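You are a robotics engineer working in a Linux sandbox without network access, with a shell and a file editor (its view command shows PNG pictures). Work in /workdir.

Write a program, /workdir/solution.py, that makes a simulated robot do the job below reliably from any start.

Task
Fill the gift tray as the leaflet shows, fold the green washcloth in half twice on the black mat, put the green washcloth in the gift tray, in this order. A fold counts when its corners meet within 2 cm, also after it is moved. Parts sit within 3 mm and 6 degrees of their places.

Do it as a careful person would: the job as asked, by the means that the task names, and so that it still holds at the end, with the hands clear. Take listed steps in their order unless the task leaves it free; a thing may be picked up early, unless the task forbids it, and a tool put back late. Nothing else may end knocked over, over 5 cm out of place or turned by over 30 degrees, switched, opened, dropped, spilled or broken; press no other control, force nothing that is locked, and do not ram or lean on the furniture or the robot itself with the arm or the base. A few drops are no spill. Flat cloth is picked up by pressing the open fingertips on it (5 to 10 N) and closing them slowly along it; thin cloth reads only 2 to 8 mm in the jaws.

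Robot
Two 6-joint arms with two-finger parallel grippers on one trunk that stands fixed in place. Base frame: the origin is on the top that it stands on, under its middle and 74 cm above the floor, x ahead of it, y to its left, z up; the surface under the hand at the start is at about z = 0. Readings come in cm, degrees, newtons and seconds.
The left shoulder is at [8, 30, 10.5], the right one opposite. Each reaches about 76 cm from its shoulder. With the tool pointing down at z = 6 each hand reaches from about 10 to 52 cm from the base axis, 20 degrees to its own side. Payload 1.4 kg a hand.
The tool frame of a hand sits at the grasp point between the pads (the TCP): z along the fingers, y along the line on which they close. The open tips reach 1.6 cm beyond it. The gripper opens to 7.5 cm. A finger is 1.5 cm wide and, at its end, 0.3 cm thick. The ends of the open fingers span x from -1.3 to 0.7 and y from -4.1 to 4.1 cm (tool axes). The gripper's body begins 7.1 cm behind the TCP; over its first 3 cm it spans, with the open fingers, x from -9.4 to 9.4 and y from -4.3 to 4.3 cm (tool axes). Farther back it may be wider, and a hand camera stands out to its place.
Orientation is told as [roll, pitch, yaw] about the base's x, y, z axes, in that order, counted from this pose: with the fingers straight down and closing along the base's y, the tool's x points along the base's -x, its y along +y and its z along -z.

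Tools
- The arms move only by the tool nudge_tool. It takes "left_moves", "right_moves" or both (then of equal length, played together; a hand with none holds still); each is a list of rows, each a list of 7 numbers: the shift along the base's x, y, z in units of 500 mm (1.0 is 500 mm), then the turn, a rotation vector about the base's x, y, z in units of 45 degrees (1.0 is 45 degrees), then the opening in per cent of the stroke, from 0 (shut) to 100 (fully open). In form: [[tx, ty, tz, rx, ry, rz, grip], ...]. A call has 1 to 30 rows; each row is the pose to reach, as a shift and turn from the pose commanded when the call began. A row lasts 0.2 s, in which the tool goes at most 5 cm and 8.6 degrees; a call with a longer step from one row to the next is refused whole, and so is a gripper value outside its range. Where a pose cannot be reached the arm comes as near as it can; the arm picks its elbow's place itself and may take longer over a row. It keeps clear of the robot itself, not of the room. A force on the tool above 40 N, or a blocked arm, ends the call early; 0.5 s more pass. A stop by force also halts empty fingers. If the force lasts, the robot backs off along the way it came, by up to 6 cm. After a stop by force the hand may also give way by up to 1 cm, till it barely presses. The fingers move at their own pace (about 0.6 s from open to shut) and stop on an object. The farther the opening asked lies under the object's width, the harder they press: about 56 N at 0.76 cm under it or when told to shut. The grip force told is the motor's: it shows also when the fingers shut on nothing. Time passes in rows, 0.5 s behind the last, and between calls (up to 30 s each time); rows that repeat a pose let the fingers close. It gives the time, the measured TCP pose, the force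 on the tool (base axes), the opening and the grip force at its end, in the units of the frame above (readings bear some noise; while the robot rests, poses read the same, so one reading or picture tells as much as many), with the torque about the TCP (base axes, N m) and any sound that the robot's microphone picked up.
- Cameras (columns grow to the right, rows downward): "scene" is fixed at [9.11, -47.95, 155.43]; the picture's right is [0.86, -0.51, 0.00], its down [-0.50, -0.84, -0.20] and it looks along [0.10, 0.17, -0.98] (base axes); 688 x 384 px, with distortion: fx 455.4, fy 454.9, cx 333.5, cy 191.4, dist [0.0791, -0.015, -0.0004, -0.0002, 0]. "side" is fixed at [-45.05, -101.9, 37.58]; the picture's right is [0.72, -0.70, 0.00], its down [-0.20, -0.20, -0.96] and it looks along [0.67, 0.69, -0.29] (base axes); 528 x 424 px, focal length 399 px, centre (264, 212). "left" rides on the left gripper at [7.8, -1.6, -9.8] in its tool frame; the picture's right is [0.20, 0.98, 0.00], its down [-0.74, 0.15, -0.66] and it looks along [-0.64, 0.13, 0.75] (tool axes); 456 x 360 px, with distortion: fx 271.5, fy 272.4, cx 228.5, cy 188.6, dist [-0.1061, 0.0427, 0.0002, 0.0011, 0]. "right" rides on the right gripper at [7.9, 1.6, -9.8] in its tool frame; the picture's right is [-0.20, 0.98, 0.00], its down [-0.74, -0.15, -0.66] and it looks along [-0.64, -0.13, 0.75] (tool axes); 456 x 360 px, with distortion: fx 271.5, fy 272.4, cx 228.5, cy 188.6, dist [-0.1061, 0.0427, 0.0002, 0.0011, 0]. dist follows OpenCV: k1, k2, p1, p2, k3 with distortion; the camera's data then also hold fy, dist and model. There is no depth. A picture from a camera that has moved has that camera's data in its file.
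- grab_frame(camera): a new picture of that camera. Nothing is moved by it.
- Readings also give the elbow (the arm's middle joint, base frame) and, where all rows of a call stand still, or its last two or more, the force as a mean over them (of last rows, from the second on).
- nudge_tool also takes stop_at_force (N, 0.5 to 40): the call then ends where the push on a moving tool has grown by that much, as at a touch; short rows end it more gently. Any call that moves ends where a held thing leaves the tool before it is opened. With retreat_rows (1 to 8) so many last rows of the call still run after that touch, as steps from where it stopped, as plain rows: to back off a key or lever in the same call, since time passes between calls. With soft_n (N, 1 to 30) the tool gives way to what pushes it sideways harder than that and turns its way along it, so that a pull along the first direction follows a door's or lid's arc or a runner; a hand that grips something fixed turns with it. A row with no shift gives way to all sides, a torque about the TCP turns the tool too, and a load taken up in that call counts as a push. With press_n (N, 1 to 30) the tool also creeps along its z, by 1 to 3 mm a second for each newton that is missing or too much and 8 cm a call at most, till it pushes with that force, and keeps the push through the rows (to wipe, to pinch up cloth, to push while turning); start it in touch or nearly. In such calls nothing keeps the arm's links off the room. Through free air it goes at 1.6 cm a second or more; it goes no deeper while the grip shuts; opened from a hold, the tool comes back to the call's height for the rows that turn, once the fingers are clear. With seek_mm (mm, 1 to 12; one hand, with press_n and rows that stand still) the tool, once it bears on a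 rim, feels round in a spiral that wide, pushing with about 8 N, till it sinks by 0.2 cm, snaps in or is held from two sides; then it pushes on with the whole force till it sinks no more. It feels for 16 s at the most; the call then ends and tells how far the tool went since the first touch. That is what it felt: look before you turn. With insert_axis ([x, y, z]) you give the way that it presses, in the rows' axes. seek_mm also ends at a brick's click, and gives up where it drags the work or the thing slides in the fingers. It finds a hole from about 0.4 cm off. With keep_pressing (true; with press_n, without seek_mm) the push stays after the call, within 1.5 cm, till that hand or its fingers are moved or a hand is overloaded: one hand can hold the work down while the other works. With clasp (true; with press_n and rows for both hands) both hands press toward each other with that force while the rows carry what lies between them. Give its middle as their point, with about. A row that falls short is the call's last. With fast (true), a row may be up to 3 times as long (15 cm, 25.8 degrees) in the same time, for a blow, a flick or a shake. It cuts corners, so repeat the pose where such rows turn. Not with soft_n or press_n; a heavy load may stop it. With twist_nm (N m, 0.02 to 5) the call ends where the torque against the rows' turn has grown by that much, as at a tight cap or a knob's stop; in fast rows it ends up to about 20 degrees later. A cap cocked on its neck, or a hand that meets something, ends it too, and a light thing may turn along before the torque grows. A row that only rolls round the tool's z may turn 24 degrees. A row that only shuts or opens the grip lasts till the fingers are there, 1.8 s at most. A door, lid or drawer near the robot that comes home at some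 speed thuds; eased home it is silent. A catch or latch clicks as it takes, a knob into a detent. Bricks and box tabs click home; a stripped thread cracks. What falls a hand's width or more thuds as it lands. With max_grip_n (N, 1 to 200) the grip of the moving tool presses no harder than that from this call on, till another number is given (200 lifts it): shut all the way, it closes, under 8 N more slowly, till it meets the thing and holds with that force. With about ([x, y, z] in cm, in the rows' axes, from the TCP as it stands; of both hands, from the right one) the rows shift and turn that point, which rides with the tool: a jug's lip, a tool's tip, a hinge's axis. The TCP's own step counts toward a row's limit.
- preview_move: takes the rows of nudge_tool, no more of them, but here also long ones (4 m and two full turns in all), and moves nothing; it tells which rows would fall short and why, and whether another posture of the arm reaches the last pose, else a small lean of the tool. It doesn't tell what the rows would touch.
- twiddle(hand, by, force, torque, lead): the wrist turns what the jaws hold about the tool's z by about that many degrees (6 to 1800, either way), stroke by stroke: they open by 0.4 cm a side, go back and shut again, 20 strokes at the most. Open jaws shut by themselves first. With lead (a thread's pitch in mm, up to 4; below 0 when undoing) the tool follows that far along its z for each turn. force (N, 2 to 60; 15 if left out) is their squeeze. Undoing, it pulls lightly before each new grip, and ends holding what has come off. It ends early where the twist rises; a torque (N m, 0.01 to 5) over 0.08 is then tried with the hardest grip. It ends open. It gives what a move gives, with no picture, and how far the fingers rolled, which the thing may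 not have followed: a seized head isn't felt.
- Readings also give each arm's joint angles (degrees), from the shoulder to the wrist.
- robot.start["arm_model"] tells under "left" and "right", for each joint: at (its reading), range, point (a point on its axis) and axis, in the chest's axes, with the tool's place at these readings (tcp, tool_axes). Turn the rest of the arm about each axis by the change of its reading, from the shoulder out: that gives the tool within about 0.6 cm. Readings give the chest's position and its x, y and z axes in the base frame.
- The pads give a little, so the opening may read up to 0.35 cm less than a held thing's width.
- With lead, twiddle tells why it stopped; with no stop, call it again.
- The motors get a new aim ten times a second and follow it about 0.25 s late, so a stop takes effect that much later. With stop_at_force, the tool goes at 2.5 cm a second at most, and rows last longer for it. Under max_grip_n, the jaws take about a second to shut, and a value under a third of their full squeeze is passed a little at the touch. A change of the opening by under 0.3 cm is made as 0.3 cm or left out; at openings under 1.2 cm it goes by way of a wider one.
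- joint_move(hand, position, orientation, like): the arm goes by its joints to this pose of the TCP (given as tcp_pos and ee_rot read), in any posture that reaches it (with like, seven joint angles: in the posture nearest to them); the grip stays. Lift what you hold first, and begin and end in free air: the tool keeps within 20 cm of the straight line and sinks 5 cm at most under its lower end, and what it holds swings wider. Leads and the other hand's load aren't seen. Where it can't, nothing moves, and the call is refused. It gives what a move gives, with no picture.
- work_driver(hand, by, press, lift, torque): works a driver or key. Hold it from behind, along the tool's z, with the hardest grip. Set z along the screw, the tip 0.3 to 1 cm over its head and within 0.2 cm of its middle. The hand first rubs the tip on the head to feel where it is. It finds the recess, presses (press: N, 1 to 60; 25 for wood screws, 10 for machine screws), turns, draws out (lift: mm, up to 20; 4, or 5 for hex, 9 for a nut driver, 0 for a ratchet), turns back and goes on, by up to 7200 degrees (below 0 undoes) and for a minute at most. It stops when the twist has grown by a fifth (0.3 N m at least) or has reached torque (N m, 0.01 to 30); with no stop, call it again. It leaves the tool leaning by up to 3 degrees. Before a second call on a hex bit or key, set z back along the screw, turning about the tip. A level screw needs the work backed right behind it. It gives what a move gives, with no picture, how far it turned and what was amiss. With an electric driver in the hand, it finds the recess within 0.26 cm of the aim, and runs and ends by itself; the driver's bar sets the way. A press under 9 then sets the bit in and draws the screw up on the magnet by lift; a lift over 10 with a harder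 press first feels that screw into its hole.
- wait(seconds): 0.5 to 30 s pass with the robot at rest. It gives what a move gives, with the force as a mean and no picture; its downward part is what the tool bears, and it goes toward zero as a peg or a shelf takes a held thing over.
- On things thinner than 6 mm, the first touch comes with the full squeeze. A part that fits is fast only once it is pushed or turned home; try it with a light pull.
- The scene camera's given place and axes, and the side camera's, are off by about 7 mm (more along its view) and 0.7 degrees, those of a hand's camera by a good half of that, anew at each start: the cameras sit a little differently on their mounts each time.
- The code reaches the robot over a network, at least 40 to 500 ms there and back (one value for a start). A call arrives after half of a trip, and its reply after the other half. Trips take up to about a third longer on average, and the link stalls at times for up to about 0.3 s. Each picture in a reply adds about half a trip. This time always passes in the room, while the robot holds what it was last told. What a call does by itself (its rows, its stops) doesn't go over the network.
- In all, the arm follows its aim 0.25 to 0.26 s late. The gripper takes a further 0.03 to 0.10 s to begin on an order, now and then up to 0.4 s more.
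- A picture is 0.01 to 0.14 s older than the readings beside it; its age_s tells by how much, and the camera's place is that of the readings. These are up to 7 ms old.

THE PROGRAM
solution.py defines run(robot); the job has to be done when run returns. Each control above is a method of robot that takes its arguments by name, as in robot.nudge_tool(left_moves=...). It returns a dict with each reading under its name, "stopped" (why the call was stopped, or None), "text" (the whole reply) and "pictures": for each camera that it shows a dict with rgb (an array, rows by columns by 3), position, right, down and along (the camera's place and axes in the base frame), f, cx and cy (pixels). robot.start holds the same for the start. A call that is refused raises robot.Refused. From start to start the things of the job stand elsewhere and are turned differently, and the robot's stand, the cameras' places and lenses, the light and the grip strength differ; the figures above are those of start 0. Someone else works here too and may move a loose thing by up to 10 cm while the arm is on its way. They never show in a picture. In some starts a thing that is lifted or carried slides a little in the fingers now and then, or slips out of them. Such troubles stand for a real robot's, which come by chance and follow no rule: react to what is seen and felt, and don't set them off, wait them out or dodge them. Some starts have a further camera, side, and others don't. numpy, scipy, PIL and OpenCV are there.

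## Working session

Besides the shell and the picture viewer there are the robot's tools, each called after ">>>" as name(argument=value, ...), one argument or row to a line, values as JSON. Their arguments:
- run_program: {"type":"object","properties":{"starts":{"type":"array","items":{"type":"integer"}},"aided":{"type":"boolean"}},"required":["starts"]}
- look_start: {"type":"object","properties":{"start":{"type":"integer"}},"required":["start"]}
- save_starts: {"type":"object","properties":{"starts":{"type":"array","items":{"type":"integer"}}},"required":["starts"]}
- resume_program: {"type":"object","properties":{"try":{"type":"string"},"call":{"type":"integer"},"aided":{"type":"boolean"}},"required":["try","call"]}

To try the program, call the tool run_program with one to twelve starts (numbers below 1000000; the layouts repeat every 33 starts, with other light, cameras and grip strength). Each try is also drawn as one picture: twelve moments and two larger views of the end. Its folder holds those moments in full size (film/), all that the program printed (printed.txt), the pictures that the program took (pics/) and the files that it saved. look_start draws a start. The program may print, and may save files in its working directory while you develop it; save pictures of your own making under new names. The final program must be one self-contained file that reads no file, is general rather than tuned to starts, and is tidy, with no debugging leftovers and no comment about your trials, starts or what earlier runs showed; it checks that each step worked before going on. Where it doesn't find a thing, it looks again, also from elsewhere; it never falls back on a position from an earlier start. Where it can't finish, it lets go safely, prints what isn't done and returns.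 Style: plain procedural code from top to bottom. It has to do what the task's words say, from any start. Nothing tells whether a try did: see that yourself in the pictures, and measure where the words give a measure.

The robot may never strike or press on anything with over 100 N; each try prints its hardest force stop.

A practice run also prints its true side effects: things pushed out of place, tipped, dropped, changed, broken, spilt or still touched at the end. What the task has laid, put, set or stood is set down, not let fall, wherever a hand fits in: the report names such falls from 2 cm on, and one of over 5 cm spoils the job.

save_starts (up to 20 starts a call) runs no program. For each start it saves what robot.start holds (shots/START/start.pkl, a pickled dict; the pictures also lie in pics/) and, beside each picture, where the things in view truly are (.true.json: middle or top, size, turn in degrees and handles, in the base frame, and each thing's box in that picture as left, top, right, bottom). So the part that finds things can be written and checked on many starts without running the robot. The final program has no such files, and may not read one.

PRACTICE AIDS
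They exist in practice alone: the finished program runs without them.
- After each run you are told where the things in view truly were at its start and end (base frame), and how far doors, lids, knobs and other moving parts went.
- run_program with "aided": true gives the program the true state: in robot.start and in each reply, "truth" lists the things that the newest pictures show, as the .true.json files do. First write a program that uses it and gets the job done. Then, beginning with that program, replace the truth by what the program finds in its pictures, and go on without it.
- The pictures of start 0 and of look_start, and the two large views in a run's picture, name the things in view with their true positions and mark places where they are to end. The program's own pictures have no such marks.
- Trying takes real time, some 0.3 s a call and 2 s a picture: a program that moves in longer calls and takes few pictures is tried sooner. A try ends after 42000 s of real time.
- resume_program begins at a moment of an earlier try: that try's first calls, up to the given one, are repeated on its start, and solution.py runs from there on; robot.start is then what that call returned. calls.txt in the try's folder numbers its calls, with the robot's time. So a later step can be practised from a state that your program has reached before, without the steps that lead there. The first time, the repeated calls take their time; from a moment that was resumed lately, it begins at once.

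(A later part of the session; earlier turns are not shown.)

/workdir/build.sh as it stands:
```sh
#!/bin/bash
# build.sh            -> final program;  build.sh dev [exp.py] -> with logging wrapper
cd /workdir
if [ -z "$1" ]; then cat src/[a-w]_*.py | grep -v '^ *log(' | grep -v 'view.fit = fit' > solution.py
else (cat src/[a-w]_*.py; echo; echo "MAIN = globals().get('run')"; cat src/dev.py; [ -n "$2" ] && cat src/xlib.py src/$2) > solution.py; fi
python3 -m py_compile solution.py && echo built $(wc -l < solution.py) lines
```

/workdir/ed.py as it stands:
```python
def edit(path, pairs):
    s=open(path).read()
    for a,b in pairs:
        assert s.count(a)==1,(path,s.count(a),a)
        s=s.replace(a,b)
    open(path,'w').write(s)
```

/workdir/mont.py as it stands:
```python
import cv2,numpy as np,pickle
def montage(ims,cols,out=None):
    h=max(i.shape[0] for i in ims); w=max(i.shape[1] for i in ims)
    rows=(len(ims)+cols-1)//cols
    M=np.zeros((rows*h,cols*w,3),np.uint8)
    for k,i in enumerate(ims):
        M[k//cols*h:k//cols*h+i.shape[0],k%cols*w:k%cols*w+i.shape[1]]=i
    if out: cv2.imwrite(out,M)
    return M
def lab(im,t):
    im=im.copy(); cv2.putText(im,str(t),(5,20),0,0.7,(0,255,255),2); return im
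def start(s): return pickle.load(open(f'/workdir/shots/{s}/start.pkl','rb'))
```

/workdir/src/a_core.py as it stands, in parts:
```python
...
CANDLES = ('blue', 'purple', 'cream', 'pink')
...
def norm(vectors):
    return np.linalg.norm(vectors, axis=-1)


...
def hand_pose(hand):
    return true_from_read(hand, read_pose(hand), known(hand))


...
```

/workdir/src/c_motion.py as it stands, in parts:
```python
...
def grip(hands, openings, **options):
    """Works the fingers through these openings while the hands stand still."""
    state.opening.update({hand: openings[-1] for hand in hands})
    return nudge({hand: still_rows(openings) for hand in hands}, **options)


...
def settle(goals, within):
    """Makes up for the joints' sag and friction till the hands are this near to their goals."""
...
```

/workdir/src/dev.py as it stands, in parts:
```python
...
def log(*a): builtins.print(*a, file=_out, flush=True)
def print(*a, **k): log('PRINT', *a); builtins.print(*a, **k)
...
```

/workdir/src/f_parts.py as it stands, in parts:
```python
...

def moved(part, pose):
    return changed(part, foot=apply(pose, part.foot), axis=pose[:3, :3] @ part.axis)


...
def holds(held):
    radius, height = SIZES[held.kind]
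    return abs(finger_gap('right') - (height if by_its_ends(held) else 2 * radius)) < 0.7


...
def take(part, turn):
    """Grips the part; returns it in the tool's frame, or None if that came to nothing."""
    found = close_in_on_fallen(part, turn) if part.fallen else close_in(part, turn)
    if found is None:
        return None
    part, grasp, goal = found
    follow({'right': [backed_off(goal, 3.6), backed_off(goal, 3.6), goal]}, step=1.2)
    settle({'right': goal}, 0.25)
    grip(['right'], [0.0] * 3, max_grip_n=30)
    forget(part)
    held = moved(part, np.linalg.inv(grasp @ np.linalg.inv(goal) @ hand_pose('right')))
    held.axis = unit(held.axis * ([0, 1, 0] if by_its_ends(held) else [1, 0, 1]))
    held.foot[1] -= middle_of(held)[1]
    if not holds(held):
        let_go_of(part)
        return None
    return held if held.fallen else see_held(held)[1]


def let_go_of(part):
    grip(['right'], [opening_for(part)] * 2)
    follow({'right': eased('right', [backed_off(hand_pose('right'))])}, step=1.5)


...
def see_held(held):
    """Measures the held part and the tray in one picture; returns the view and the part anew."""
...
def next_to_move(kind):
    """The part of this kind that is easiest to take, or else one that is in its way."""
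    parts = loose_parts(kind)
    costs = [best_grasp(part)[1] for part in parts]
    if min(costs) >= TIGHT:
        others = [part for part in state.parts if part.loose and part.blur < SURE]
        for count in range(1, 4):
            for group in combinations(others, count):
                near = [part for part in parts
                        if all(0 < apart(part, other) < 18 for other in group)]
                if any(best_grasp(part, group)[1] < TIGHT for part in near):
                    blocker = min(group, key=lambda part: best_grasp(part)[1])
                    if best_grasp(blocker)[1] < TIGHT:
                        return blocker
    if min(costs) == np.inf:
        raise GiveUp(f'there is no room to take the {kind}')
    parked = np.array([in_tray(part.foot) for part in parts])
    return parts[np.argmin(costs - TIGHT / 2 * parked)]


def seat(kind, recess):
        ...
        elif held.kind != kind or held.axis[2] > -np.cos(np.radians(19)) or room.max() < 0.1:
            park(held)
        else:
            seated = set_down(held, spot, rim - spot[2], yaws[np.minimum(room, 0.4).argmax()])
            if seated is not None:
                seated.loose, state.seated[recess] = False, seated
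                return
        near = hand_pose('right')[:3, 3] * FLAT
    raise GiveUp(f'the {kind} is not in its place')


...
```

```bash
cd /workdir; cat src/e_survey.py; cat t105.py | head -40; cat ed.py
```

```text
# ---------------------------------------------------------------- looking round

def in_tray(point):
    return bool(to_box(point, *obstacles()['tray']) < 0.5)


def tray_yaw():
    return np.degrees(known('tray')[2])


def look_from(hand, pose):
    """Takes the open hand to this pose, or near it, and returns its picture."""
    travel({hand: eased(hand, [pose])[0]}, OPEN)
    view = look(hand)
    view.registered = register(view)
    return view


def find_tray_and_mat():
    views = [make_view(camera, picture) for camera, picture in state.reading['pictures'].items()]
    for view in views:
        if view.camera in SIDE:
            register_fingers(view)
    views = [view for view in views if view.camera == 'scene']
    for yaw in (45, -30, 0, None):
        places = find_patch(views, 'wood', TRAY_SIZE), find_patch(views, 'cloth', CLOTH_SIZE)
        if all(place is not None for place in places):
            state.estimate[SLOT['tray']], state.estimate[SLOT['mat']] = places
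            register(views[0])
            return
        if yaw is None:
            raise GiveUp('the tray or the washcloth is not to be seen')
        travel({hand: tool_pose(state.base[hand] + 22 * along_yaw(yaw * side) + 6 * UP,
                                yaw * side, 15) for hand, side in SIDE.items()})
        views = [look('scene')] + [look(hand) for hand in SIDE] + views[1:]


def read_leaflet(view):
    """Finds the leaflet by its drawing of the tray from above; returns the candles, far to near."""
    sheet = small_pose([0, 0, 0, 0, -LEAFLET_SLOPE, 0])
    ring = np.array([[x, y, 0] for x in (-1, 0, 1) for y in (-1, 0, 1) if x or y])
    marks = np.vstack([RECESSES * FLAT, ring * [10, 8, 0] + [0, 4, 0], ring * [14.2, 16.2, 0]])
    marks = apply(sheet, DRAWING_CENTRE + DRAWING_SCALE * marks)
    wood, *colours = (cv2.GaussianBlur(paint(view, name), (0, 0), 2) * (1 - view.hidden)
                      for name in ('wood',) + CANDLES)
    places = on_tray(nearby(np.array([35.0, 0, 0]), 25, 141))
    best_score, sure = 1.0, False
    for turn in known('tray')[2] + np.radians(np.arange(-10, 11, 5)):
        pixels = pixels_of(view, places[:, None] + apply(flat_pose([0, 0, turn]), marks))
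        discs, brown = sample(np.dstack(colours), pixels[:, :4]), sample(wood, pixels[:, 4:])
        for ranks in permutations(range(4)):
            matches = discs[:, range(4), ranks]
            scores = brown[:, :8].mean(1) - brown[:, 8:].mean(1) + matches.mean(1)
            best = scores.argmax()
            if scores[best] > best_score:
                best_score, sure = scores[best], np.sort(matches[best])[1] > 0.3
                order, place = [CANDLES[rank] for rank in ranks], np.r_[places[best, :2], turn]
    if not sure:
        return None
    drawing, into_camera = sheet @ translation(DRAWING_CENTRE), np.linalg.inv(view.pose)
    outline = placed(drawing, box_edge(DRAWING_SCALE * TRAY_SIZE * FLAT, UP, LESS_BROWN))
    fit = fit_outline(view, lambda values: placed(into_camera @ flat_pose(values), outline),
                      place, np.diag(np.square(PLACE_DOUBT)), (8, 5, 3, 2))
    state.leaflet = flat_pose(fit.values) @ sheet
    return order


def study_tray():
    """Calibrates the right hand over the tray and reads the leaflet behind it."""
    order = None
    looks = [([-4, -3, 13], 35, 5), ([-3, -7, 14], -5, 18), ([0, -3, 12], -45, 8),
             ([2, -7, 15], 5, 22), ([-6, -9, 13], -10, 15), ([3, -3, 13], -20, 25)]
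    for count, (place, yaw, lean) in enumerate(looks):
        view = look_from('right', tool_pose(on_tray(place), tray_yaw() + yaw, lean))
        if view.registered:
            order = order or read_leaflet(view)
        if order and count >= 2:
            return order
    raise GiveUp('the leaflet cannot be read')


def vantage(spot, turn=0.0, back=0.0):
    """A pose from which the right hand's camera sees this spot well; a near one, from the side."""
    yaw = heading('right', spot)
    distance = norm((spot - state.base['right'])[:2])
    place = state.base['right'] * FLAT + (np.clip(distance - 4, 19, 53) - back) * along_yaw(yaw)
    return tool_pose(place + 13 * UP, yaw + turn + np.interp(distance, [13, 16], [70, 0]),
                     np.interp(distance, [15, 25, 45, 60], [-12, 0, 5, 25]))


def beside_tray(spot, left=-9, right=-44):
    return spot[0] > TABLE_BACK and right < from_tray(spot)[1] < left


def ring_spots(first):
    """Spots on rings round the right arm, from this angle on."""
    rings = [radius * along_yaw(np.arange(first, 131, min(24, 800 / radius))[::way])
             for radius, way in ((34, -1), (17, 1), (50, -1), (62, 1))]
    return np.vstack(rings) + state.base['right'] * FLAT


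def loose_parts(kind):
    return [part for part in state.parts if part.kind == kind and part.loose and part.blur < SURE]


def search(kinds, near=None):
    """Looks round till parts of all these kinds have been seen from close by."""
    spots = [spot for spot in ring_spots(-130) if beside_tray(spot)]
    spots += [spot for spot in ring_spots(-121) if beside_tray(spot, 15)]
    if near is not None:
        spots = [near, on_tray(BAY_CENTRE)] + sorted(spots, key=lambda spot: norm(spot - near))
    visited = []
    while True:
        missing = [kind for kind in kinds if len(loose_parts(kind)) < kinds.count(kind)]
        hints = [part.foot for part in state.parts if part.kind in missing and part.blur >= SURE
                 and beside_tray(part.foot, 15)
                 and all(norm(part.foot - spot) > 3 for spot in visited)]
        if not missing or not spots:
            return not missing
        visited.append(hints[0] if hints else spots.pop(0))
        poses = eased('right', [vantage(visited[-1], turn, back)
                                for turn, back in ((0, 0), (0, 2.5), (25, 0), (-25, 0))])
        room = np.minimum(clearance('right', poses, OPEN), 2.5)
        if room.max() > 1.0:
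            view = look_from('right', poses[room.argmax()])
            notice(view)
            if near is not None and in_tray(visited[-1]) and not loose_parts(missing[0]):
                notice_in_bay(view, missing[0])


import numpy as np, itertools
C = {
436:[[23.6, -34.9, 3.6], [23.6, -34.8, 0.9], [22.9, -35.3, 1.4], [24.0, -35.8, 1.6]],
437:[[23.0, -34.1, 3.2], [23.1, -34.7, 0.9], [23.2, -35.2, 1.3], [23.2, -35.5, 1.8]],
438:[[24.0, -34.3, 3.5], [23.9, -34.5, 0.9], [23.8, -35.1, 1.3], [24.3, -35.0, 1.9]],
439:[[23.1, -34.4, 3.6], [23.7, -34.2, 0.9], [23.1, -34.6, 1.4], [23.1, -34.8, 1.9]],
440:[[23.5, -34.2, 3.6], [23.6, -34.5, 0.9], [23.1, -34.5, 1.8], [24.1, -35.1, 1.9]],
441:[[23.6, -34.2, 3.5], [24.3, -34.6, 0.9], [23.6, -34.8, 1.5], [23.8, -35.3, 1.9]],
442:[[24.2, -4.2, 3.0], [24.0, -4.4, 0.9], [23.9, -4.7, 1.7], [24.5, -4.5, 2.3]],
443:[[23.5, -34.0, 3.2], [23.3, -34.5, 0.9], [22.8, -34.4, 1.7], [23.7, -35.2, 1.7]],
444:[[23.5, -34.8, 3.4], [23.8, -34.3, 0.9], [23.6, -35.2, 1.2], [23.5, -35.3, 1.8]],
446:[[22.8, -34.4, 3.6], [23.2, -34.3, 0.9], [22.7, -34.3, 1.6], [23.3, -35.1, 1.9]],
447:[[23.1, -34.4, 3.3], [22.8, -34.7, 0.9], [22.5, -34.5, 1.7], [23.4, -35.5, 1.7]]}
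for s,c in C.items():
    c=np.array(c)
    d2=max(np.linalg.norm(a[:2]-b[:2]) for a,b in itertools.combinations(c,2))
    d3=max(np.linalg.norm(a-b) for a,b in itertools.combinations(c,2))
    adj=[np.linalg.norm(c[i]-c[j]) for i,j in ((0,3),(1,2),(0,1),(3,2))]
    print(s,'2D %.2f 3D %.2f'%(d2,d3),np.round(adj,2))
def edit(path, pairs):
    s=open(path).read()
    for a,b in pairs:
        assert s.count(a)==1,(path,s.count(a),a)
        s=s.replace(a,b)
    open(path,'w').write(s)
```

```bash
cd /workdir; cat > e1.py <<'EOF'
from ed import edit
edit('src/f_parts.py', [
("""def moved(part, pose):
""", """def name_of(kind):
    return f'{kind} candle' if kind in CANDLES else kind


def moved(part, pose):
"""),
("""    settle({'right': goal}, 0.25)
    grip(['right'], [0.0] * 3, max_grip_n=30)
""", """    settle({'right': goal}, 0.25)
    log('at goal', part.kind, hand_pose('right')[:3, 3] - goal[:3, 3])
    if norm(hand_pose('right')[:3, 3] - goal[:3, 3]) > 1.0:
        let_go_of(part)
        return None
    grip(['right'], [0.0] * 3, max_grip_n=30)
"""),
("""        if not holds(held):
            return None
        view, held = see_held(held)
""", """        if not holds(held):
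            print(f'The {name_of(held.kind)} has slipped out of the hand.')
            return None
        view, held = see_held(held)
"""),
("f'there is no room to take the {kind}'", "f'there is no room to take the {name_of(kind)}'"),
("f'the {kind} is not in its place'", "f'the {name_of(kind)} is not in its place'"),
])
EOF
python3 e1.py; ./build.sh; python3 lint.py; cat src/dev.py; cat src/d_find.py
```

```text
built 2132 lines
unused ['run']
long [] trail []
spacing []
# ======================= development wrapper (not part of the final program)
import os, pickle, builtins, traceback, time as _time
np.set_printoptions(precision=2, suppress=True, linewidth=220)
_out = open('out.txt', 'w')
def cloth_truth():
    t = true('green washcloth')
    if not t: return ''
    c = np.array(t[0]['own_corners']); d = np.linalg.norm(c[:, None, :2] - c[:, :2], axis=2)
    return 'TRUE %s f1 %.1f %.1f all %.1f' % (c.tolist(), d[0, 3], d[1, 2], d.max())
def log(*a): builtins.print(*a, file=_out, flush=True)
def print(*a, **k): log('PRINT', *a); builtins.print(*a, **k)
START = int(os.getcwd().split('start')[-1].split('_')[0]) if 'start' in os.getcwd() else 0
LOG = []; TRUTH = {}; TAG = ['']
def true(name): return TRUTH.get(name, [])
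def snapshot(): return {k: pickle.loads(pickle.dumps(v)) for k, v in vars(state).items() if k not in ('robot', 'gains', 'reading', 'views')}
class Spy:
    def __init__(s, robot):
        s.robot = robot; s.start = robot.start; s.n = 0; s.last = s.lean(robot.start); s.see(robot.start)
        LOG.append(dict(kind='start', start={k: v for k, v in robot.start.items()}))
    def lean(s, r): return {k: v for k, v in r.items() if k not in ('pictures', 'truth', 'text', 'arm_model')}
    def see(s, r):
        if r.get('truth'):
            for n in {t['name'] for t in r['truth']}: TRUTH[n] = [t for t in r['truth'] if t['name'] == n]
    def __getattr__(s, name):
        if name == 'Refused': return s.robot.Refused
        def call(**k):
            t = _time.time(); r = getattr(s.robot, name)(**k); s.n += 1; s.see(r)
            if name == 'grab_frame':
                import inspect
                who = '<'.join(f.function for f in inspect.stack(0)[1:5] if f.function not in ('look', 'call'))
                LOG.append(dict(kind='pic', n=s.n, cam=k['camera'], tag=TAG[0], who=who, pic=r['pictures'][k['camera']], truth=r.get('truth'), r=s.last, state=snapshot()))
                log(f"#{s.n} pic {k['camera']} {who}")
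            elif name != 'preview_move':
                s.last = s.lean(r); hs = [h for h in SIDE if h + '_moves' in k] or list(SIDE)
                extra = r["text"].split("chest axes")[-1].split("]]", 1)[-1].replace("\n", " ").strip()[:260]
                n = len(k.get(hs[0] + '_moves', []))
                LOG.append(dict(kind='move', n=s.n, args=k, r=s.last, extra=extra))
                log(f"#{s.n} t={r['time_s']} {n}r {_time.time()-t:.0f}s", {a: b for a, b in k.items() if 'moves' not in a} or '', *[f"| {h[0]} {r[h+'_tcp_pos']} {r[h+'_ee_rot']} F{r[h+'_force']} g{r[h+'_finger_gap']}" for h in hs], r['stopped'] or '', extra)
            return r
        return call
def run(robot):
    try: MAIN(Spy(robot))
    except Exception: log(traceback.format_exc()); builtins.print('EXC', traceback.format_exc()[-300:])
    finally: pickle.dump(LOG, open('log.pkl', 'wb'))
def TRUE_MAT(): return np.array([29.8, 1.5 + 30 * (START % 33 in (13, 19, 24)), 0])
def dev_look(hand): look(hand); return ''
# ---------------------------------------------------------------- finding things

def paint(view, name):
    """How much each pixel has the colour of this thing, from 0 to 1."""
    middle, spread, palest, deepest, darkest = COLOURS[name]
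    hue, saturation, value = np.moveaxis(view.hsv, -1, 0)
    margins = [(spread - abs((hue - middle + 180) % 360 - 180)) / 4, (value - darkest) / 0.06,
               2.5 * (saturation / palest - 1), (deepest - saturation) / 0.06]
    return np.clip(np.min(margins, 0) + 0.5, 0, 1).astype(np.float32)


def grid_of(ahead, left):
    return np.stack(np.meshgrid(ahead, left, 0.0, indexing='ij'), -1)[:, :, 0]


def table_grid(step):
    return grid_of(np.arange(TABLE_BACK, 80, step), np.arange(-100, 90, step))


def find_patch(views, name, size):
    """Where a rectangle of this colour and size most likely lies: x, y and turn."""
    grid, steps = table_grid(0.5) + UP * size[2], np.arange(-25, 25.1, 0.5)
    seen = np.max([sample(paint(view, name) * (1 - view.hidden), pixels_of(view, grid))
                   for view in views], 0)
    best_score, best = 0.0, None
    for turn in np.radians(np.arange(-20, 21, 4)):
        offsets = apply(flat_pose([0, 0, -turn]), grid_of(steps, steps))
        beyond = (abs(offsets) - size / 2)[..., :2].max(-1)
        inside, around = beyond < 0, (beyond > 0) & (beyond < 3)
        score = cv2.filter2D(seen, -1, inside / inside.sum() - 0.5 * around / around.sum(),
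                             borderType=cv2.BORDER_CONSTANT) - 0.1 * abs(turn)
        if score.max() > best_score:
            best_score, best = score.max(), np.r_[grid.reshape(-1, 3)[score.argmax(), :2], turn]
    return best if best_score > 0.3 else None


def box_corners(pose, size):
    signs = np.array([[x, y, z] for x in (-1, 1) for y in (-1, 1) for z in (-1, 1)])
    return apply(pose, signs * np.asarray(size) / 2)


def covered_by(view, points, margin=0):
    mask = np.zeros_like(view.hidden)
    seen = apply(np.linalg.inv(view.pose), points)
    if (seen[:, 2] > 1).any():
        cover(mask, view, np.maximum(seen, [-np.inf, -np.inf, 1]), margin)
    return mask


def silhouette(kind, foot, axis, eye, count, sunk=0.0, whole_rim=False):
    """Points round a part's outline as seen from the eye, with the outline's direction and
    the direction out of it. Feet may be given for many places at once."""
    radius, height = SIZES[kind]
    along = ((eye - foot) @ axis)[..., None]
    radial = eye - foot - along * axis
    towards = unit(radial + 1e-6)
    sideways = np.cross(axis, towards)
    graze = np.arccos(np.minimum(radius / norm(radial)[..., None], 0.999))
    shares = np.linspace(-1, 1, 2 * count + 1)[1::2]
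    pieces, wall = [], (height - sunk) * (0.35 if kind == 'glass' and abs(axis[2]) > 0.1 else 1.0)
    for level, end, facing in ((sunk, -1, along < 0), (height, 1, along > height)):
        angles = np.where(facing, np.pi + shares * (np.pi - graze), shares * graze)
        pieces.append((angles, np.full(count, level), np.full(count, end)))
    if whole_rim:
        pieces.append((shares * graze, np.full(count, height), np.full(count, 1e-3)))
    rungs = sunk + wall * (shares[::2] + 1) / 2
    pieces += [(side * graze + 0 * rungs, rungs, 0 * rungs) for side in (1, -1)]
    angles, levels, ends = (np.concatenate(column, -1)[..., None] for column in zip(*pieces))
    outward = np.cos(angles) * towards[..., None, :] + np.sin(angles) * sideways[..., None, :]
    radii = radius - ROUNDING * (kind == 'glass') * (ends > 0)
    return (foot[..., None, :] + radii * outward + levels * axis,
            np.where(ends == 0, axis, np.cross(axis, outward)), outward + ends * axis)


def part_hull(part, spare=0.0):
    radius, height = SIZES[part.kind]
    first = unit(np.cross(part.axis, [0.3, 0.9, 0.1]))
    angles = np.linspace(0, 2 * np.pi, 12, endpoint=False)[:, None]
    ring = np.cos(angles) * first + np.sin(angles) * np.cross(part.axis, first)
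    ring = ring * (1.02 * radius + spare)
    return np.vstack([part.foot + ring + level * part.axis for level in (-spare, height + spare)])


def without(view, parts):
    """The view with these parts counted as hiding what lies behind them."""
    masks = [view.hidden] + [covered_by(view, part_hull(part, 0.1), 2) for part in parts]
    return changed(view, hidden=np.max(masks, 0))


def evidence_of(view, kind):
    """The picture as two layers: this kind's colour, and where that colour says anything."""
    own = paint(view, kind)
    tray = covered_by(view, box_corners(*obstacles()['tray']), 2)
    unclear = view.hidden | tray * (paint(view, 'wood') > 0.2)
    if state.leaflet is not None:
        sheet = apply(state.leaflet, (CORNER_SIGNS + [1, 0, 0]) * LEAFLET_SIZE / 2)
        unclear = unclear | covered_by(view, sheet)
    others = np.max([paint(view, other) for other in SIZES if other not in (kind, 'cream')], 0)
    clear = (1 - unclear) * (1 - np.maximum(others, 0.7 * view.glare) * (1 - own))
    return np.dstack([own * clear, clear]).astype(np.float32)


def likeness(view, evidence, kind, feet, axis):
    """How well a part at each of these places explains the picture, and how much of it shows."""
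    rim = silhouette(kind, feet, axis, view.pose[:3, 3], 8)[0]
    middle = feet[:, None] + axis * SIZES[kind][1] / 2
    rings = (middle + scale * (rim - middle) for scale in (0.4, 0.85, 1.2, 1.5))
    core, inner, close, outer = (sample(evidence, pixels_of(view, ring)).mean(1) for ring in rings)
    (inside, shown), (outside, shown_outside) = (core + 2 * inner).T / 3, (close + outer).T / 2
    return inside / (shown + 0.1) - outside / (shown_outside + 0.05), shown


def nearby(foot, reach, count=9):
    steps = np.linspace(-reach, reach, count)
    return foot + np.stack(np.meshgrid(steps, steps, 0.0), -1).reshape(-1, 3)


def blur_of(view, foot):
    """How far off a place on the table may be that is read from this view."""
    offset = view.pose[:3, 3] - foot
    return 0.1 + 0.012 * (offset ** 2).sum(-1) / np.maximum(offset[..., 2] - 3, 1)


def upright(kind, foot, blur):
    return SimpleNamespace(kind=kind, foot=foot, axis=UP, blur=blur, share=0.0,
                           loose=True, fallen=False)


def lying(view, kind, middle, axis):
    """A fallen part; until its ends are told apart, its top is taken to face the arm."""
    part = upright(kind, middle - axis * SIZES[kind][1] / 2, blur_of(view, middle))
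    return top_toward(changed(part, axis=axis, fallen=True), state.base['right'] - middle)


def middle_of(part):
    return part.foot + part.axis * SIZES[part.kind][1] / 2


def apart(first, second):
    return norm((middle_of(first) - middle_of(second))[:2])


def same_place(part, others):
    return [other for other in others if apart(part, other) < 3.8]


def top_toward(part, direction):
    """A fallen part, with that end taken for its top which points this way."""
    if not part.fallen or part.axis @ direction > 0:
        return part
    return changed(part, foot=2 * middle_of(part) - part.foot, axis=-part.axis)


def resting_ways(doubt, fallen=False):
    if fallen:
        return np.diag([doubt, doubt, 0.3, 0, 0, 0.15 * doubt])[[0, 1, 2, 5]]
    return np.diag([doubt, doubt, 0.3, 0.015, 0.015, 0])[:5]


def standing_parts(view, evidence, kind):
    """The upright parts of this kind on the table; only those with a part's outline are sure."""
    feet = table_grid(1.0).reshape(-1, 3)
    feet = feet[(norm((feet - state.base['right'])[:, :2]) < REACH)
                & (to_box(feet, *obstacles()['tray']) > 1.5)]
    middles = feet + UP * SIZES[kind][1] / 2
    feet = feet[sample(evidence, pixels_of(view, middles[:, None]))[:, 0, 0] > 0.1]
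    scores = likeness(view, evidence, kind, feet, UP)[0] if len(feet) else np.zeros(0)
    found = []
    while scores.max(initial=0) > 0.4:
        close = nearby(feet[scores.argmax()], 1.0)
        fine, shown = likeness(view, evidence, kind, close, UP)
        best = fine > fine.max() - 0.02
        foot = close[best].mean(0)
        blur = blur_of(view, foot) * (0.9 / max(min(shown[best].mean(), fine.max(), 0.9), 0.1)) ** 2
        if fine.max() > 0.65 and shown[best].mean() > 0.55 and blur < 2.5:
            part = upright(kind, foot, blur)
            seen = fit_part(view, part, resting_ways(0.3 + blur / 2)) if blur < SURE else None
            found.append(changed(part, share=seen.share) if seen
                         else changed(part, blur=max(blur, SURE)))
        scores[norm(feet - foot) < 4.5] = 0
    return found


def fallen_parts(view, evidence, kind, standing):
    """The parts of this kind that plainly lie on their side, on the table or in the tray's bay."""
    radius, height = SIZES[kind]
    spots = table_grid(1.0).reshape(-1, 3)
    in_bay = to_box(spots, *bay_box()) < -1.5
    middles = spots + UP * (radius + BAY_CENTRE[2] * in_bay[:, None])
    likely = ((sample(evidence, pixels_of(view, middles[:, None]))[:, 0, 0] > 0.5)
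              & (in_bay | (to_box(spots, *obstacles()['tray']) > 1.5))
              & (blur_of(view, spots) < 0.75))
    for part in standing:
        likely &= (part.share < 0.85) | (norm(spots - part.foot) > 3.8)
    middles, axes = middles[likely], along_yaw(np.arange(0, 180, 15))
    scores = np.array([likeness(view, evidence, kind, middles - axis * height / 2, axis)[0]
                       for axis in axes if len(middles)])
    found = []
    while scores.max(initial=0) > 0.55:
        close = norm(middles - middles[scores.max(0).argmax()]) < 4.5
        guesses = [lying(view, kind, middles[row.argmax()], axis)
                   for axis, row in zip(axes, scores * close) if row.max() > scores.max() - 0.12]
        fits = [fit_part(view, guess, resting_ways(0.7, True)) for guess in guesses]
        fits = [part for part in fits if part and part.share > 0.7
                and np.min(likeness(view, evidence, kind, part.foot[None], part.axis)) > 0.7]
        found += sorted(fits, key=lambda part: part.share)[-1:]
        scores[:, close] = 0
    return found


def parts_in(view, evidence, kind):
    """The parts of this kind, each standing or lying as its outline fits better."""
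    standing = standing_parts(view, evidence, kind)
    fallen = [part for part in fallen_parts(view, evidence, kind, standing)
              if all(part.share > other.share + 0.1 for other in same_place(part, standing))]
    return fallen + [part for part in standing if not same_place(part, fallen)]


def forget(part):
    state.parts = [other for other in state.parts if other is not part]


def remember(part):
    """Lists the part in place of whatever was thought to be there."""
    for other in same_place(part, state.parts):
        if other.loose:
            forget(other)
    state.parts.append(part)


def notice(view):
    """Brings the list of loose parts up to date with this picture."""
    for kind in SIZES:
        evidence = evidence_of(view, kind)
        for part in [part for part in state.parts if part.kind == kind and part.loose]:
            if blur_of(view, part.foot) < 1.5:
                scores, shown = likeness(view, evidence, kind, nearby(part.foot, 2.0), part.axis)
                if scores.max() < 0.3 and np.median(shown) > 0.7:
                    forget(part)
        for new in parts_in(view, evidence, kind):
            same = same_place(new, state.parts)
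            if not same:
                state.parts.append(new)
            elif same[0].kind == kind and same[0].loose and (
                    new.blur < same[0].blur or apart(same[0], new) > 3 * new.blur
                    or new.blur < SURE and new.fallen != same[0].fallen):
                vars(same[0]).update(vars(top_toward(new, same[0].axis) if same[0].fallen else new))


def notice_in_bay(view, kind):
    """Looks for a part on the bay's floor by its outline, as a glass has the wood's colour."""
    feet = on_tray(BAY_CENTRE + nearby(np.zeros(3), 6, 3))
    fits = [fit_part(view, upright(kind, foot, 0.3), resting_ways(2.0)) for foot in feet]
    evidence = evidence_of(view, kind)
    for part in sorted(filter(None, fits), key=lambda part: part.share):
        coloured = likeness(view, evidence, kind, part.foot[None], UP)[0][0] > 0.5
        on_floor = to_box(part.foot, *bay_box()) < -1.5 and abs(part.foot[2] - BAY_CENTRE[2]) < 0.8
        if on_floor and (coloured or kind == 'glass'):
            remember(part)


def with_true_top(view, part):
    """A fallen part with its ends told apart, if the picture allows that.

    A foot is plain, while a top shows a wick or a glinting inner wall.
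    """
    to_eye = unit(view.pose[:3, 3] - middle_of(part))
    part, (reach, plainness) = top_toward(part, to_eye), PLAIN_FOOT[part.kind]
    offsets = np.linspace(-reach, reach, 41)
    line = part.foot + (SIZES[part.kind][1] + np.linspace(0.05, 0.4, 8))[:, None] * part.axis
    strip = line + offsets[:, None, None] * unit(np.cross(part.axis, to_eye))
    pixels = pixels_of(view, strip)
    screened = to_things(np.linspace(view.pose[:3, 3], strip[::10, 0], 40)).min() < 0.3
    if part.axis @ to_eye < 0.45 or screened or not in_sight(view, pixels).all():
        return None
    colours = sample(cv2.GaussianBlur(view.rgb, (0, 0), 0.7), pixels).mean(1)
    uneven = np.ptp(colours - np.vander(offsets, 2) @ np.polyfit(offsets, colours, 1), axis=0).max()
    log('uneven', part.kind, '%.3f of %.2f' % (uneven / colours.mean(), plainness), 'facing %.2f' % (part.axis @ to_eye))
    return part if uneven > plainness * colours.mean() else top_toward(part, -part.axis)


def colourful(view):
    """The picture as brightness, redness and yellowness, with shadows played down."""
    red, green, blue = np.moveaxis(view.rgb, -1, 0)
    grey = (red + green + blue) / 3
    gain = 150 / (cv2.GaussianBlur(grey, (0, 0), 1) + 20)
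    return np.dstack([0.3 * grey, gain * (red - green), gain * (green - blue)])


def fit_part(view, part, ways, sunk=0.0):
    """The part as its outline in this picture shows it, or None if the outline is not there.

    Each of the ways is a shift and a turn about its top by which the part may well be off.
    """
    into_camera = np.linalg.inv(view.pose)
    height = SIZES[part.kind][1]

    def place(values):
        axis = small_pose(values @ ways)[:3, :3] @ part.axis
        return part.foot + height * (part.axis - axis) + values @ ways[:, :3], axis

    def outline_with(tints):
        def outline_for(values):
            rows = silhouette(part.kind, *place(values), view.pose[:3, 3], 30, sunk,
                              part.kind == 'glass' and not part.fallen)
            return placed(into_camera, np.stack([*rows, np.broadcast_to(tints, rows[0].shape)], 1))
        return outline_for

    image = colourful(view)
    soft = cv2.GaussianBlur(image, (0, 0), 1.2)
    plain, zero = outline_with(BRIGHTER), np.zeros(len(ways))
    draws = np.random.default_rng(0).normal(size=(3000, len(ways)))
    values = zero
    for spread in (1.2, 0.3):
        pixels, across = in_picture(view, plain(values))
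        effect = np.stack([project(view, plain(values + step)[:, 0]) - pixels
                           for step in 0.01 * np.eye(len(ways))], -1)
        tried = pixels + np.moveaxis(effect @ draws.T * spread / 0.01, -1, 0)
        steps = sample(soft, tried + 1.5 * across) - sample(soft, tried - 1.5 * across)
        counts = in_sight(view, tried) & ((steps[..., 1] < 0) | (part.kind != 'glass'))
        scores = (np.minimum(norm(steps) / 15, 1) * counts).sum(1)
        options = values + spread * draws
        values = options[(scores - (options ** 2).sum(1)).argmax()]
    pixels, across = in_picture(view, plain(values))
    tints = unit(sample(soft, pixels + 2.5 * across) - sample(soft, pixels - 2.5 * across))
    fit = fit_outline(view, outline_with(tints), zero, np.eye(len(ways)), (2.5, 2, 2),
                      image=image, start=values)
    if fit.count < 30 or fit.share < 0.6:
        return None
    foot, axis = place(fit.values)
    return changed(part, foot=foot, axis=axis, share=fit.share)
```

```bash
cd /workdir; cat t113.py; cat off.py; cat t27.py | head -60
```

```text
import sys,glob,pickle,time
from mont import start
for f in sorted(glob.glob(sys.argv[1]+'/[a-w]_*.py')): exec(compile(open(f).read(),f,'exec'))
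def log(*a): pass
L=pickle.load(open('layouts.pkl','rb'))
def groom(pose):
    G=np.array([[8.1, 1.8, -11.9, 0.7], [-4.4, 0.0, -6.3, 5.2], [-0.4, 5.0, -6.1, 0.7],[-0.4, -5.0, -6.1, 0.7], [0.1, 4.0, -0.3, 0.0], [0.1, -4.0, -0.3, 0.0]])
    j=joints_of('right',pose); c=apply(pose,G[:,:3])
    return (np.minimum(to_rod(c,*arm_points('right',j)[:2],6.1),to_rod(c,*(state.base['right']*FLAT+np.array([[0,-7.1,4.4],[0,7.1,4.4]])),5.4))-G[:,3]).min()
for s in range(33):
    start_up(SimpleNamespace(start=start(s))); dy=30*(s%33 in(13,19,24)); state.estimate[SLOT['tray']]=[28.8,-32+dy,0]; state.estimate[SLOT['mat']]=[29.8,1.5+dy,0]
    state.leaflet=flat_pose([47.6,-25+dy,0])@small_pose([0,0,0,0,-LEAFLET_SLOPE,0])
    state.parts=[upright(k,np.array([x,y,0.]),0) for k,x,y in L[s]]; o=[]
    try:
      for kinds in (['glass']*4,list(CANDLES)):
        for r,kind in enumerate(kinds):
          for _ in range(6):
            p=next_to_move(kind); g,c=best_grasp(p); room=room_at(g[None],p)[0]; forget(p); held=moved(p,np.linalg.inv(g)); lean=np.degrees(np.arccos(-held.axis[2]))
            spot=RECESSES[r]*FLAT+UP*SEAT_HEIGHT[kind]; rm=room_at(holding_poses(held,on_tray(spot),np.array([0,10,-10,20,-20])),held,('tray',))
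            gr=min(groom(g),groom(backed_off(g)))
            tag=f"{p.kind[:2]}{lean:.0f}"+(f"!{room:.1f}" if room<1.2 else '')+(f"g{gr:.1f}" if gr<1.0 else '')
            if p.kind!=kind or lean>19 or rm.max()<.1:
                def set_down(held,spot,rim,yaw):
                    state.parts.append(changed(p,foot=on_tray(spot))); P=holding_poses(held,on_tray(spot),np.array(yaw)); o.append(tag+'P(%.0f,g%.1f)'%(spot[0],min(groom(P),groom(backed_off(P)))))
                park(held); continue
            if len(tag)>4: o.append(tag)
            p.foot=on_tray(spot); p.loose=False; state.parts.append(p); break
    except GiveUp as e: o.append(str(e))
    if o: print(s,*o)
# offline helpers: loads the sources into one namespace
import glob,pickle,sys,time
from mont import montage,lab,start
for f in sorted(glob.glob('/workdir/src/[a-z]_*.py')): exec(compile(open(f).read(),f,'exec'))
np.set_printoptions(precision=2,suppress=True,linewidth=200)
def fake(st): start_up(SimpleNamespace(start=st))
def draw(view,outl=(),scale=1,hid=True):
    im=np.clip(view.rgb[...,::-1],0,255).astype(np.uint8).copy()
    if hid:
        c,_=cv2.findContours(view.hidden,cv2.RETR_LIST,cv2.CHAIN_APPROX_NONE); cv2.drawContours(im,c,-1,(255,0,255),1)
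    im=cv2.resize(im,None,fx=scale,fy=scale,interpolation=cv2.INTER_CUBIC)
    for P in outl:
        for a in (pixels_of(view,P)+.5)*scale-.5:
            if abs(a).max()<5000: cv2.circle(im,(int(a[0]*16),int(a[1]*16)),14,(0,255,255),-1,cv2.LINE_AA,4)
    return im
def fixtures(view):
    T,M=flat_pose(known('tray')),flat_pose(known('mat'))
    return [placed(T,tray_outline(apply(np.linalg.inv(T),view.pose[:3,3])))[:,0],placed(M,box_edge(MAT_SIZE,apply(np.linalg.inv(M),view.pose[:3,3]),BRIGHTER))[:,0]]
# kinematic dry run of the cloth steps
from t15 import *
import off
G=off.__dict__
def log(*a): pass
G['log']=log; G['TRUE_MAT']=lambda:0; G['dev_look']=lambda h:0; G['cloth_truth']=lambda:''
class Fake:
    def nudge_tool(s,**k):
        r=dict(state.reading); r['stopped']=None; msg=[]
        for h in SIDE:
            if h+'_moves' not in k: continue
            R=np.array(k[h+'_moves']); o=read_pose(h); assert len(R)<=30
            P=make_pose(o[:3,3]+R[:,:3]*50,Rotation.from_rotvec(R[:,3:6]*45,degrees=True).as_matrix()@o[:3,:3]); A=np.concatenate([[o],P])
            assert np.linalg.norm(np.diff(A[:,:3,3],axis=0),axis=1).max()<=5 and np.linalg.norm(turn_between(A[:-1],A[1:]),axis=1).max()<=8.6
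            if 'press_n' in k and not R[:,:6].any(): P=shifted(P,UP*(0.9+(dy_z[0])-apply(P[-1],[0,0,1.4])[2]))
            g=max(R[-1,6]*.075,.8); c=clearance(h,P,max(g,finger_gap(h))); j=np.degrees(joints_of(h,P))
            import inspect; who=[f.function for f in inspect.stack(0)[1:7] if f.function not in('nudge','follow','travel','grip')][:2]
            if c.min()<1.5 or not reachable(h,P).all(): print('  ',who,h,len(R),'clear %.1f at'%c.min(),P[c.argmin(),:3,3],'' if reachable(h,P).all() else j[reachable(h,P).argmin()])
            r[h+'_tcp_pos']=P[-1,:3,3]; r[h+'_ee_rot']=Rotation.from_matrix(P[-1,:3,:3]@POINTING_DOWN).as_euler('xyz',degrees=True); r[h+'_finger_gap']=g
        N[0]+=len(R)*.2+.7
        return r
dy_z=[0]
for s in (0,13):
    setup(s); N=[0]; dy=30*(s==13); state.robot=Fake()
    state.parts=[SimpleNamespace(kind=k,foot=on_tray(r*[1,1,0]+UP*SEAT_HEIGHT[k]),axis=UP,loose=False,blur=0) for r in RECESSES for k in('glass','blue')]
    G['look']=lambda h:SimpleNamespace(camera=h,pose=hand_pose(h)@camera_in_tool(h),fit=SimpleNamespace(share=1,count=1))
    G['register']=lambda v:True
    G['outermost']=lambda v,g,o,l:(g.mean((0,1)),True)
    pp=plan_pinch
    def spy(*a,**k):
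        t=time.time(); p=pp(*a,**k); print(a[0],p.layers,'side',p.side,'in',p.inward[:2],'lean',p.lean,p.last_lean,p.edge,p.opening,*landing(p),'%.1fs'%(time.time()-t)); return p
    G['plan_pinch']=spy
    print('start',s); put_in_tray(second_fold(first_fold(see_cloth(on_mat(CORNER_SIGNS*CLOTH_SIZE/2+UP*MAT_SIZE[2]),1)))); clear_hands(); print('time',N)
    G['plan_pinch']=pp
```

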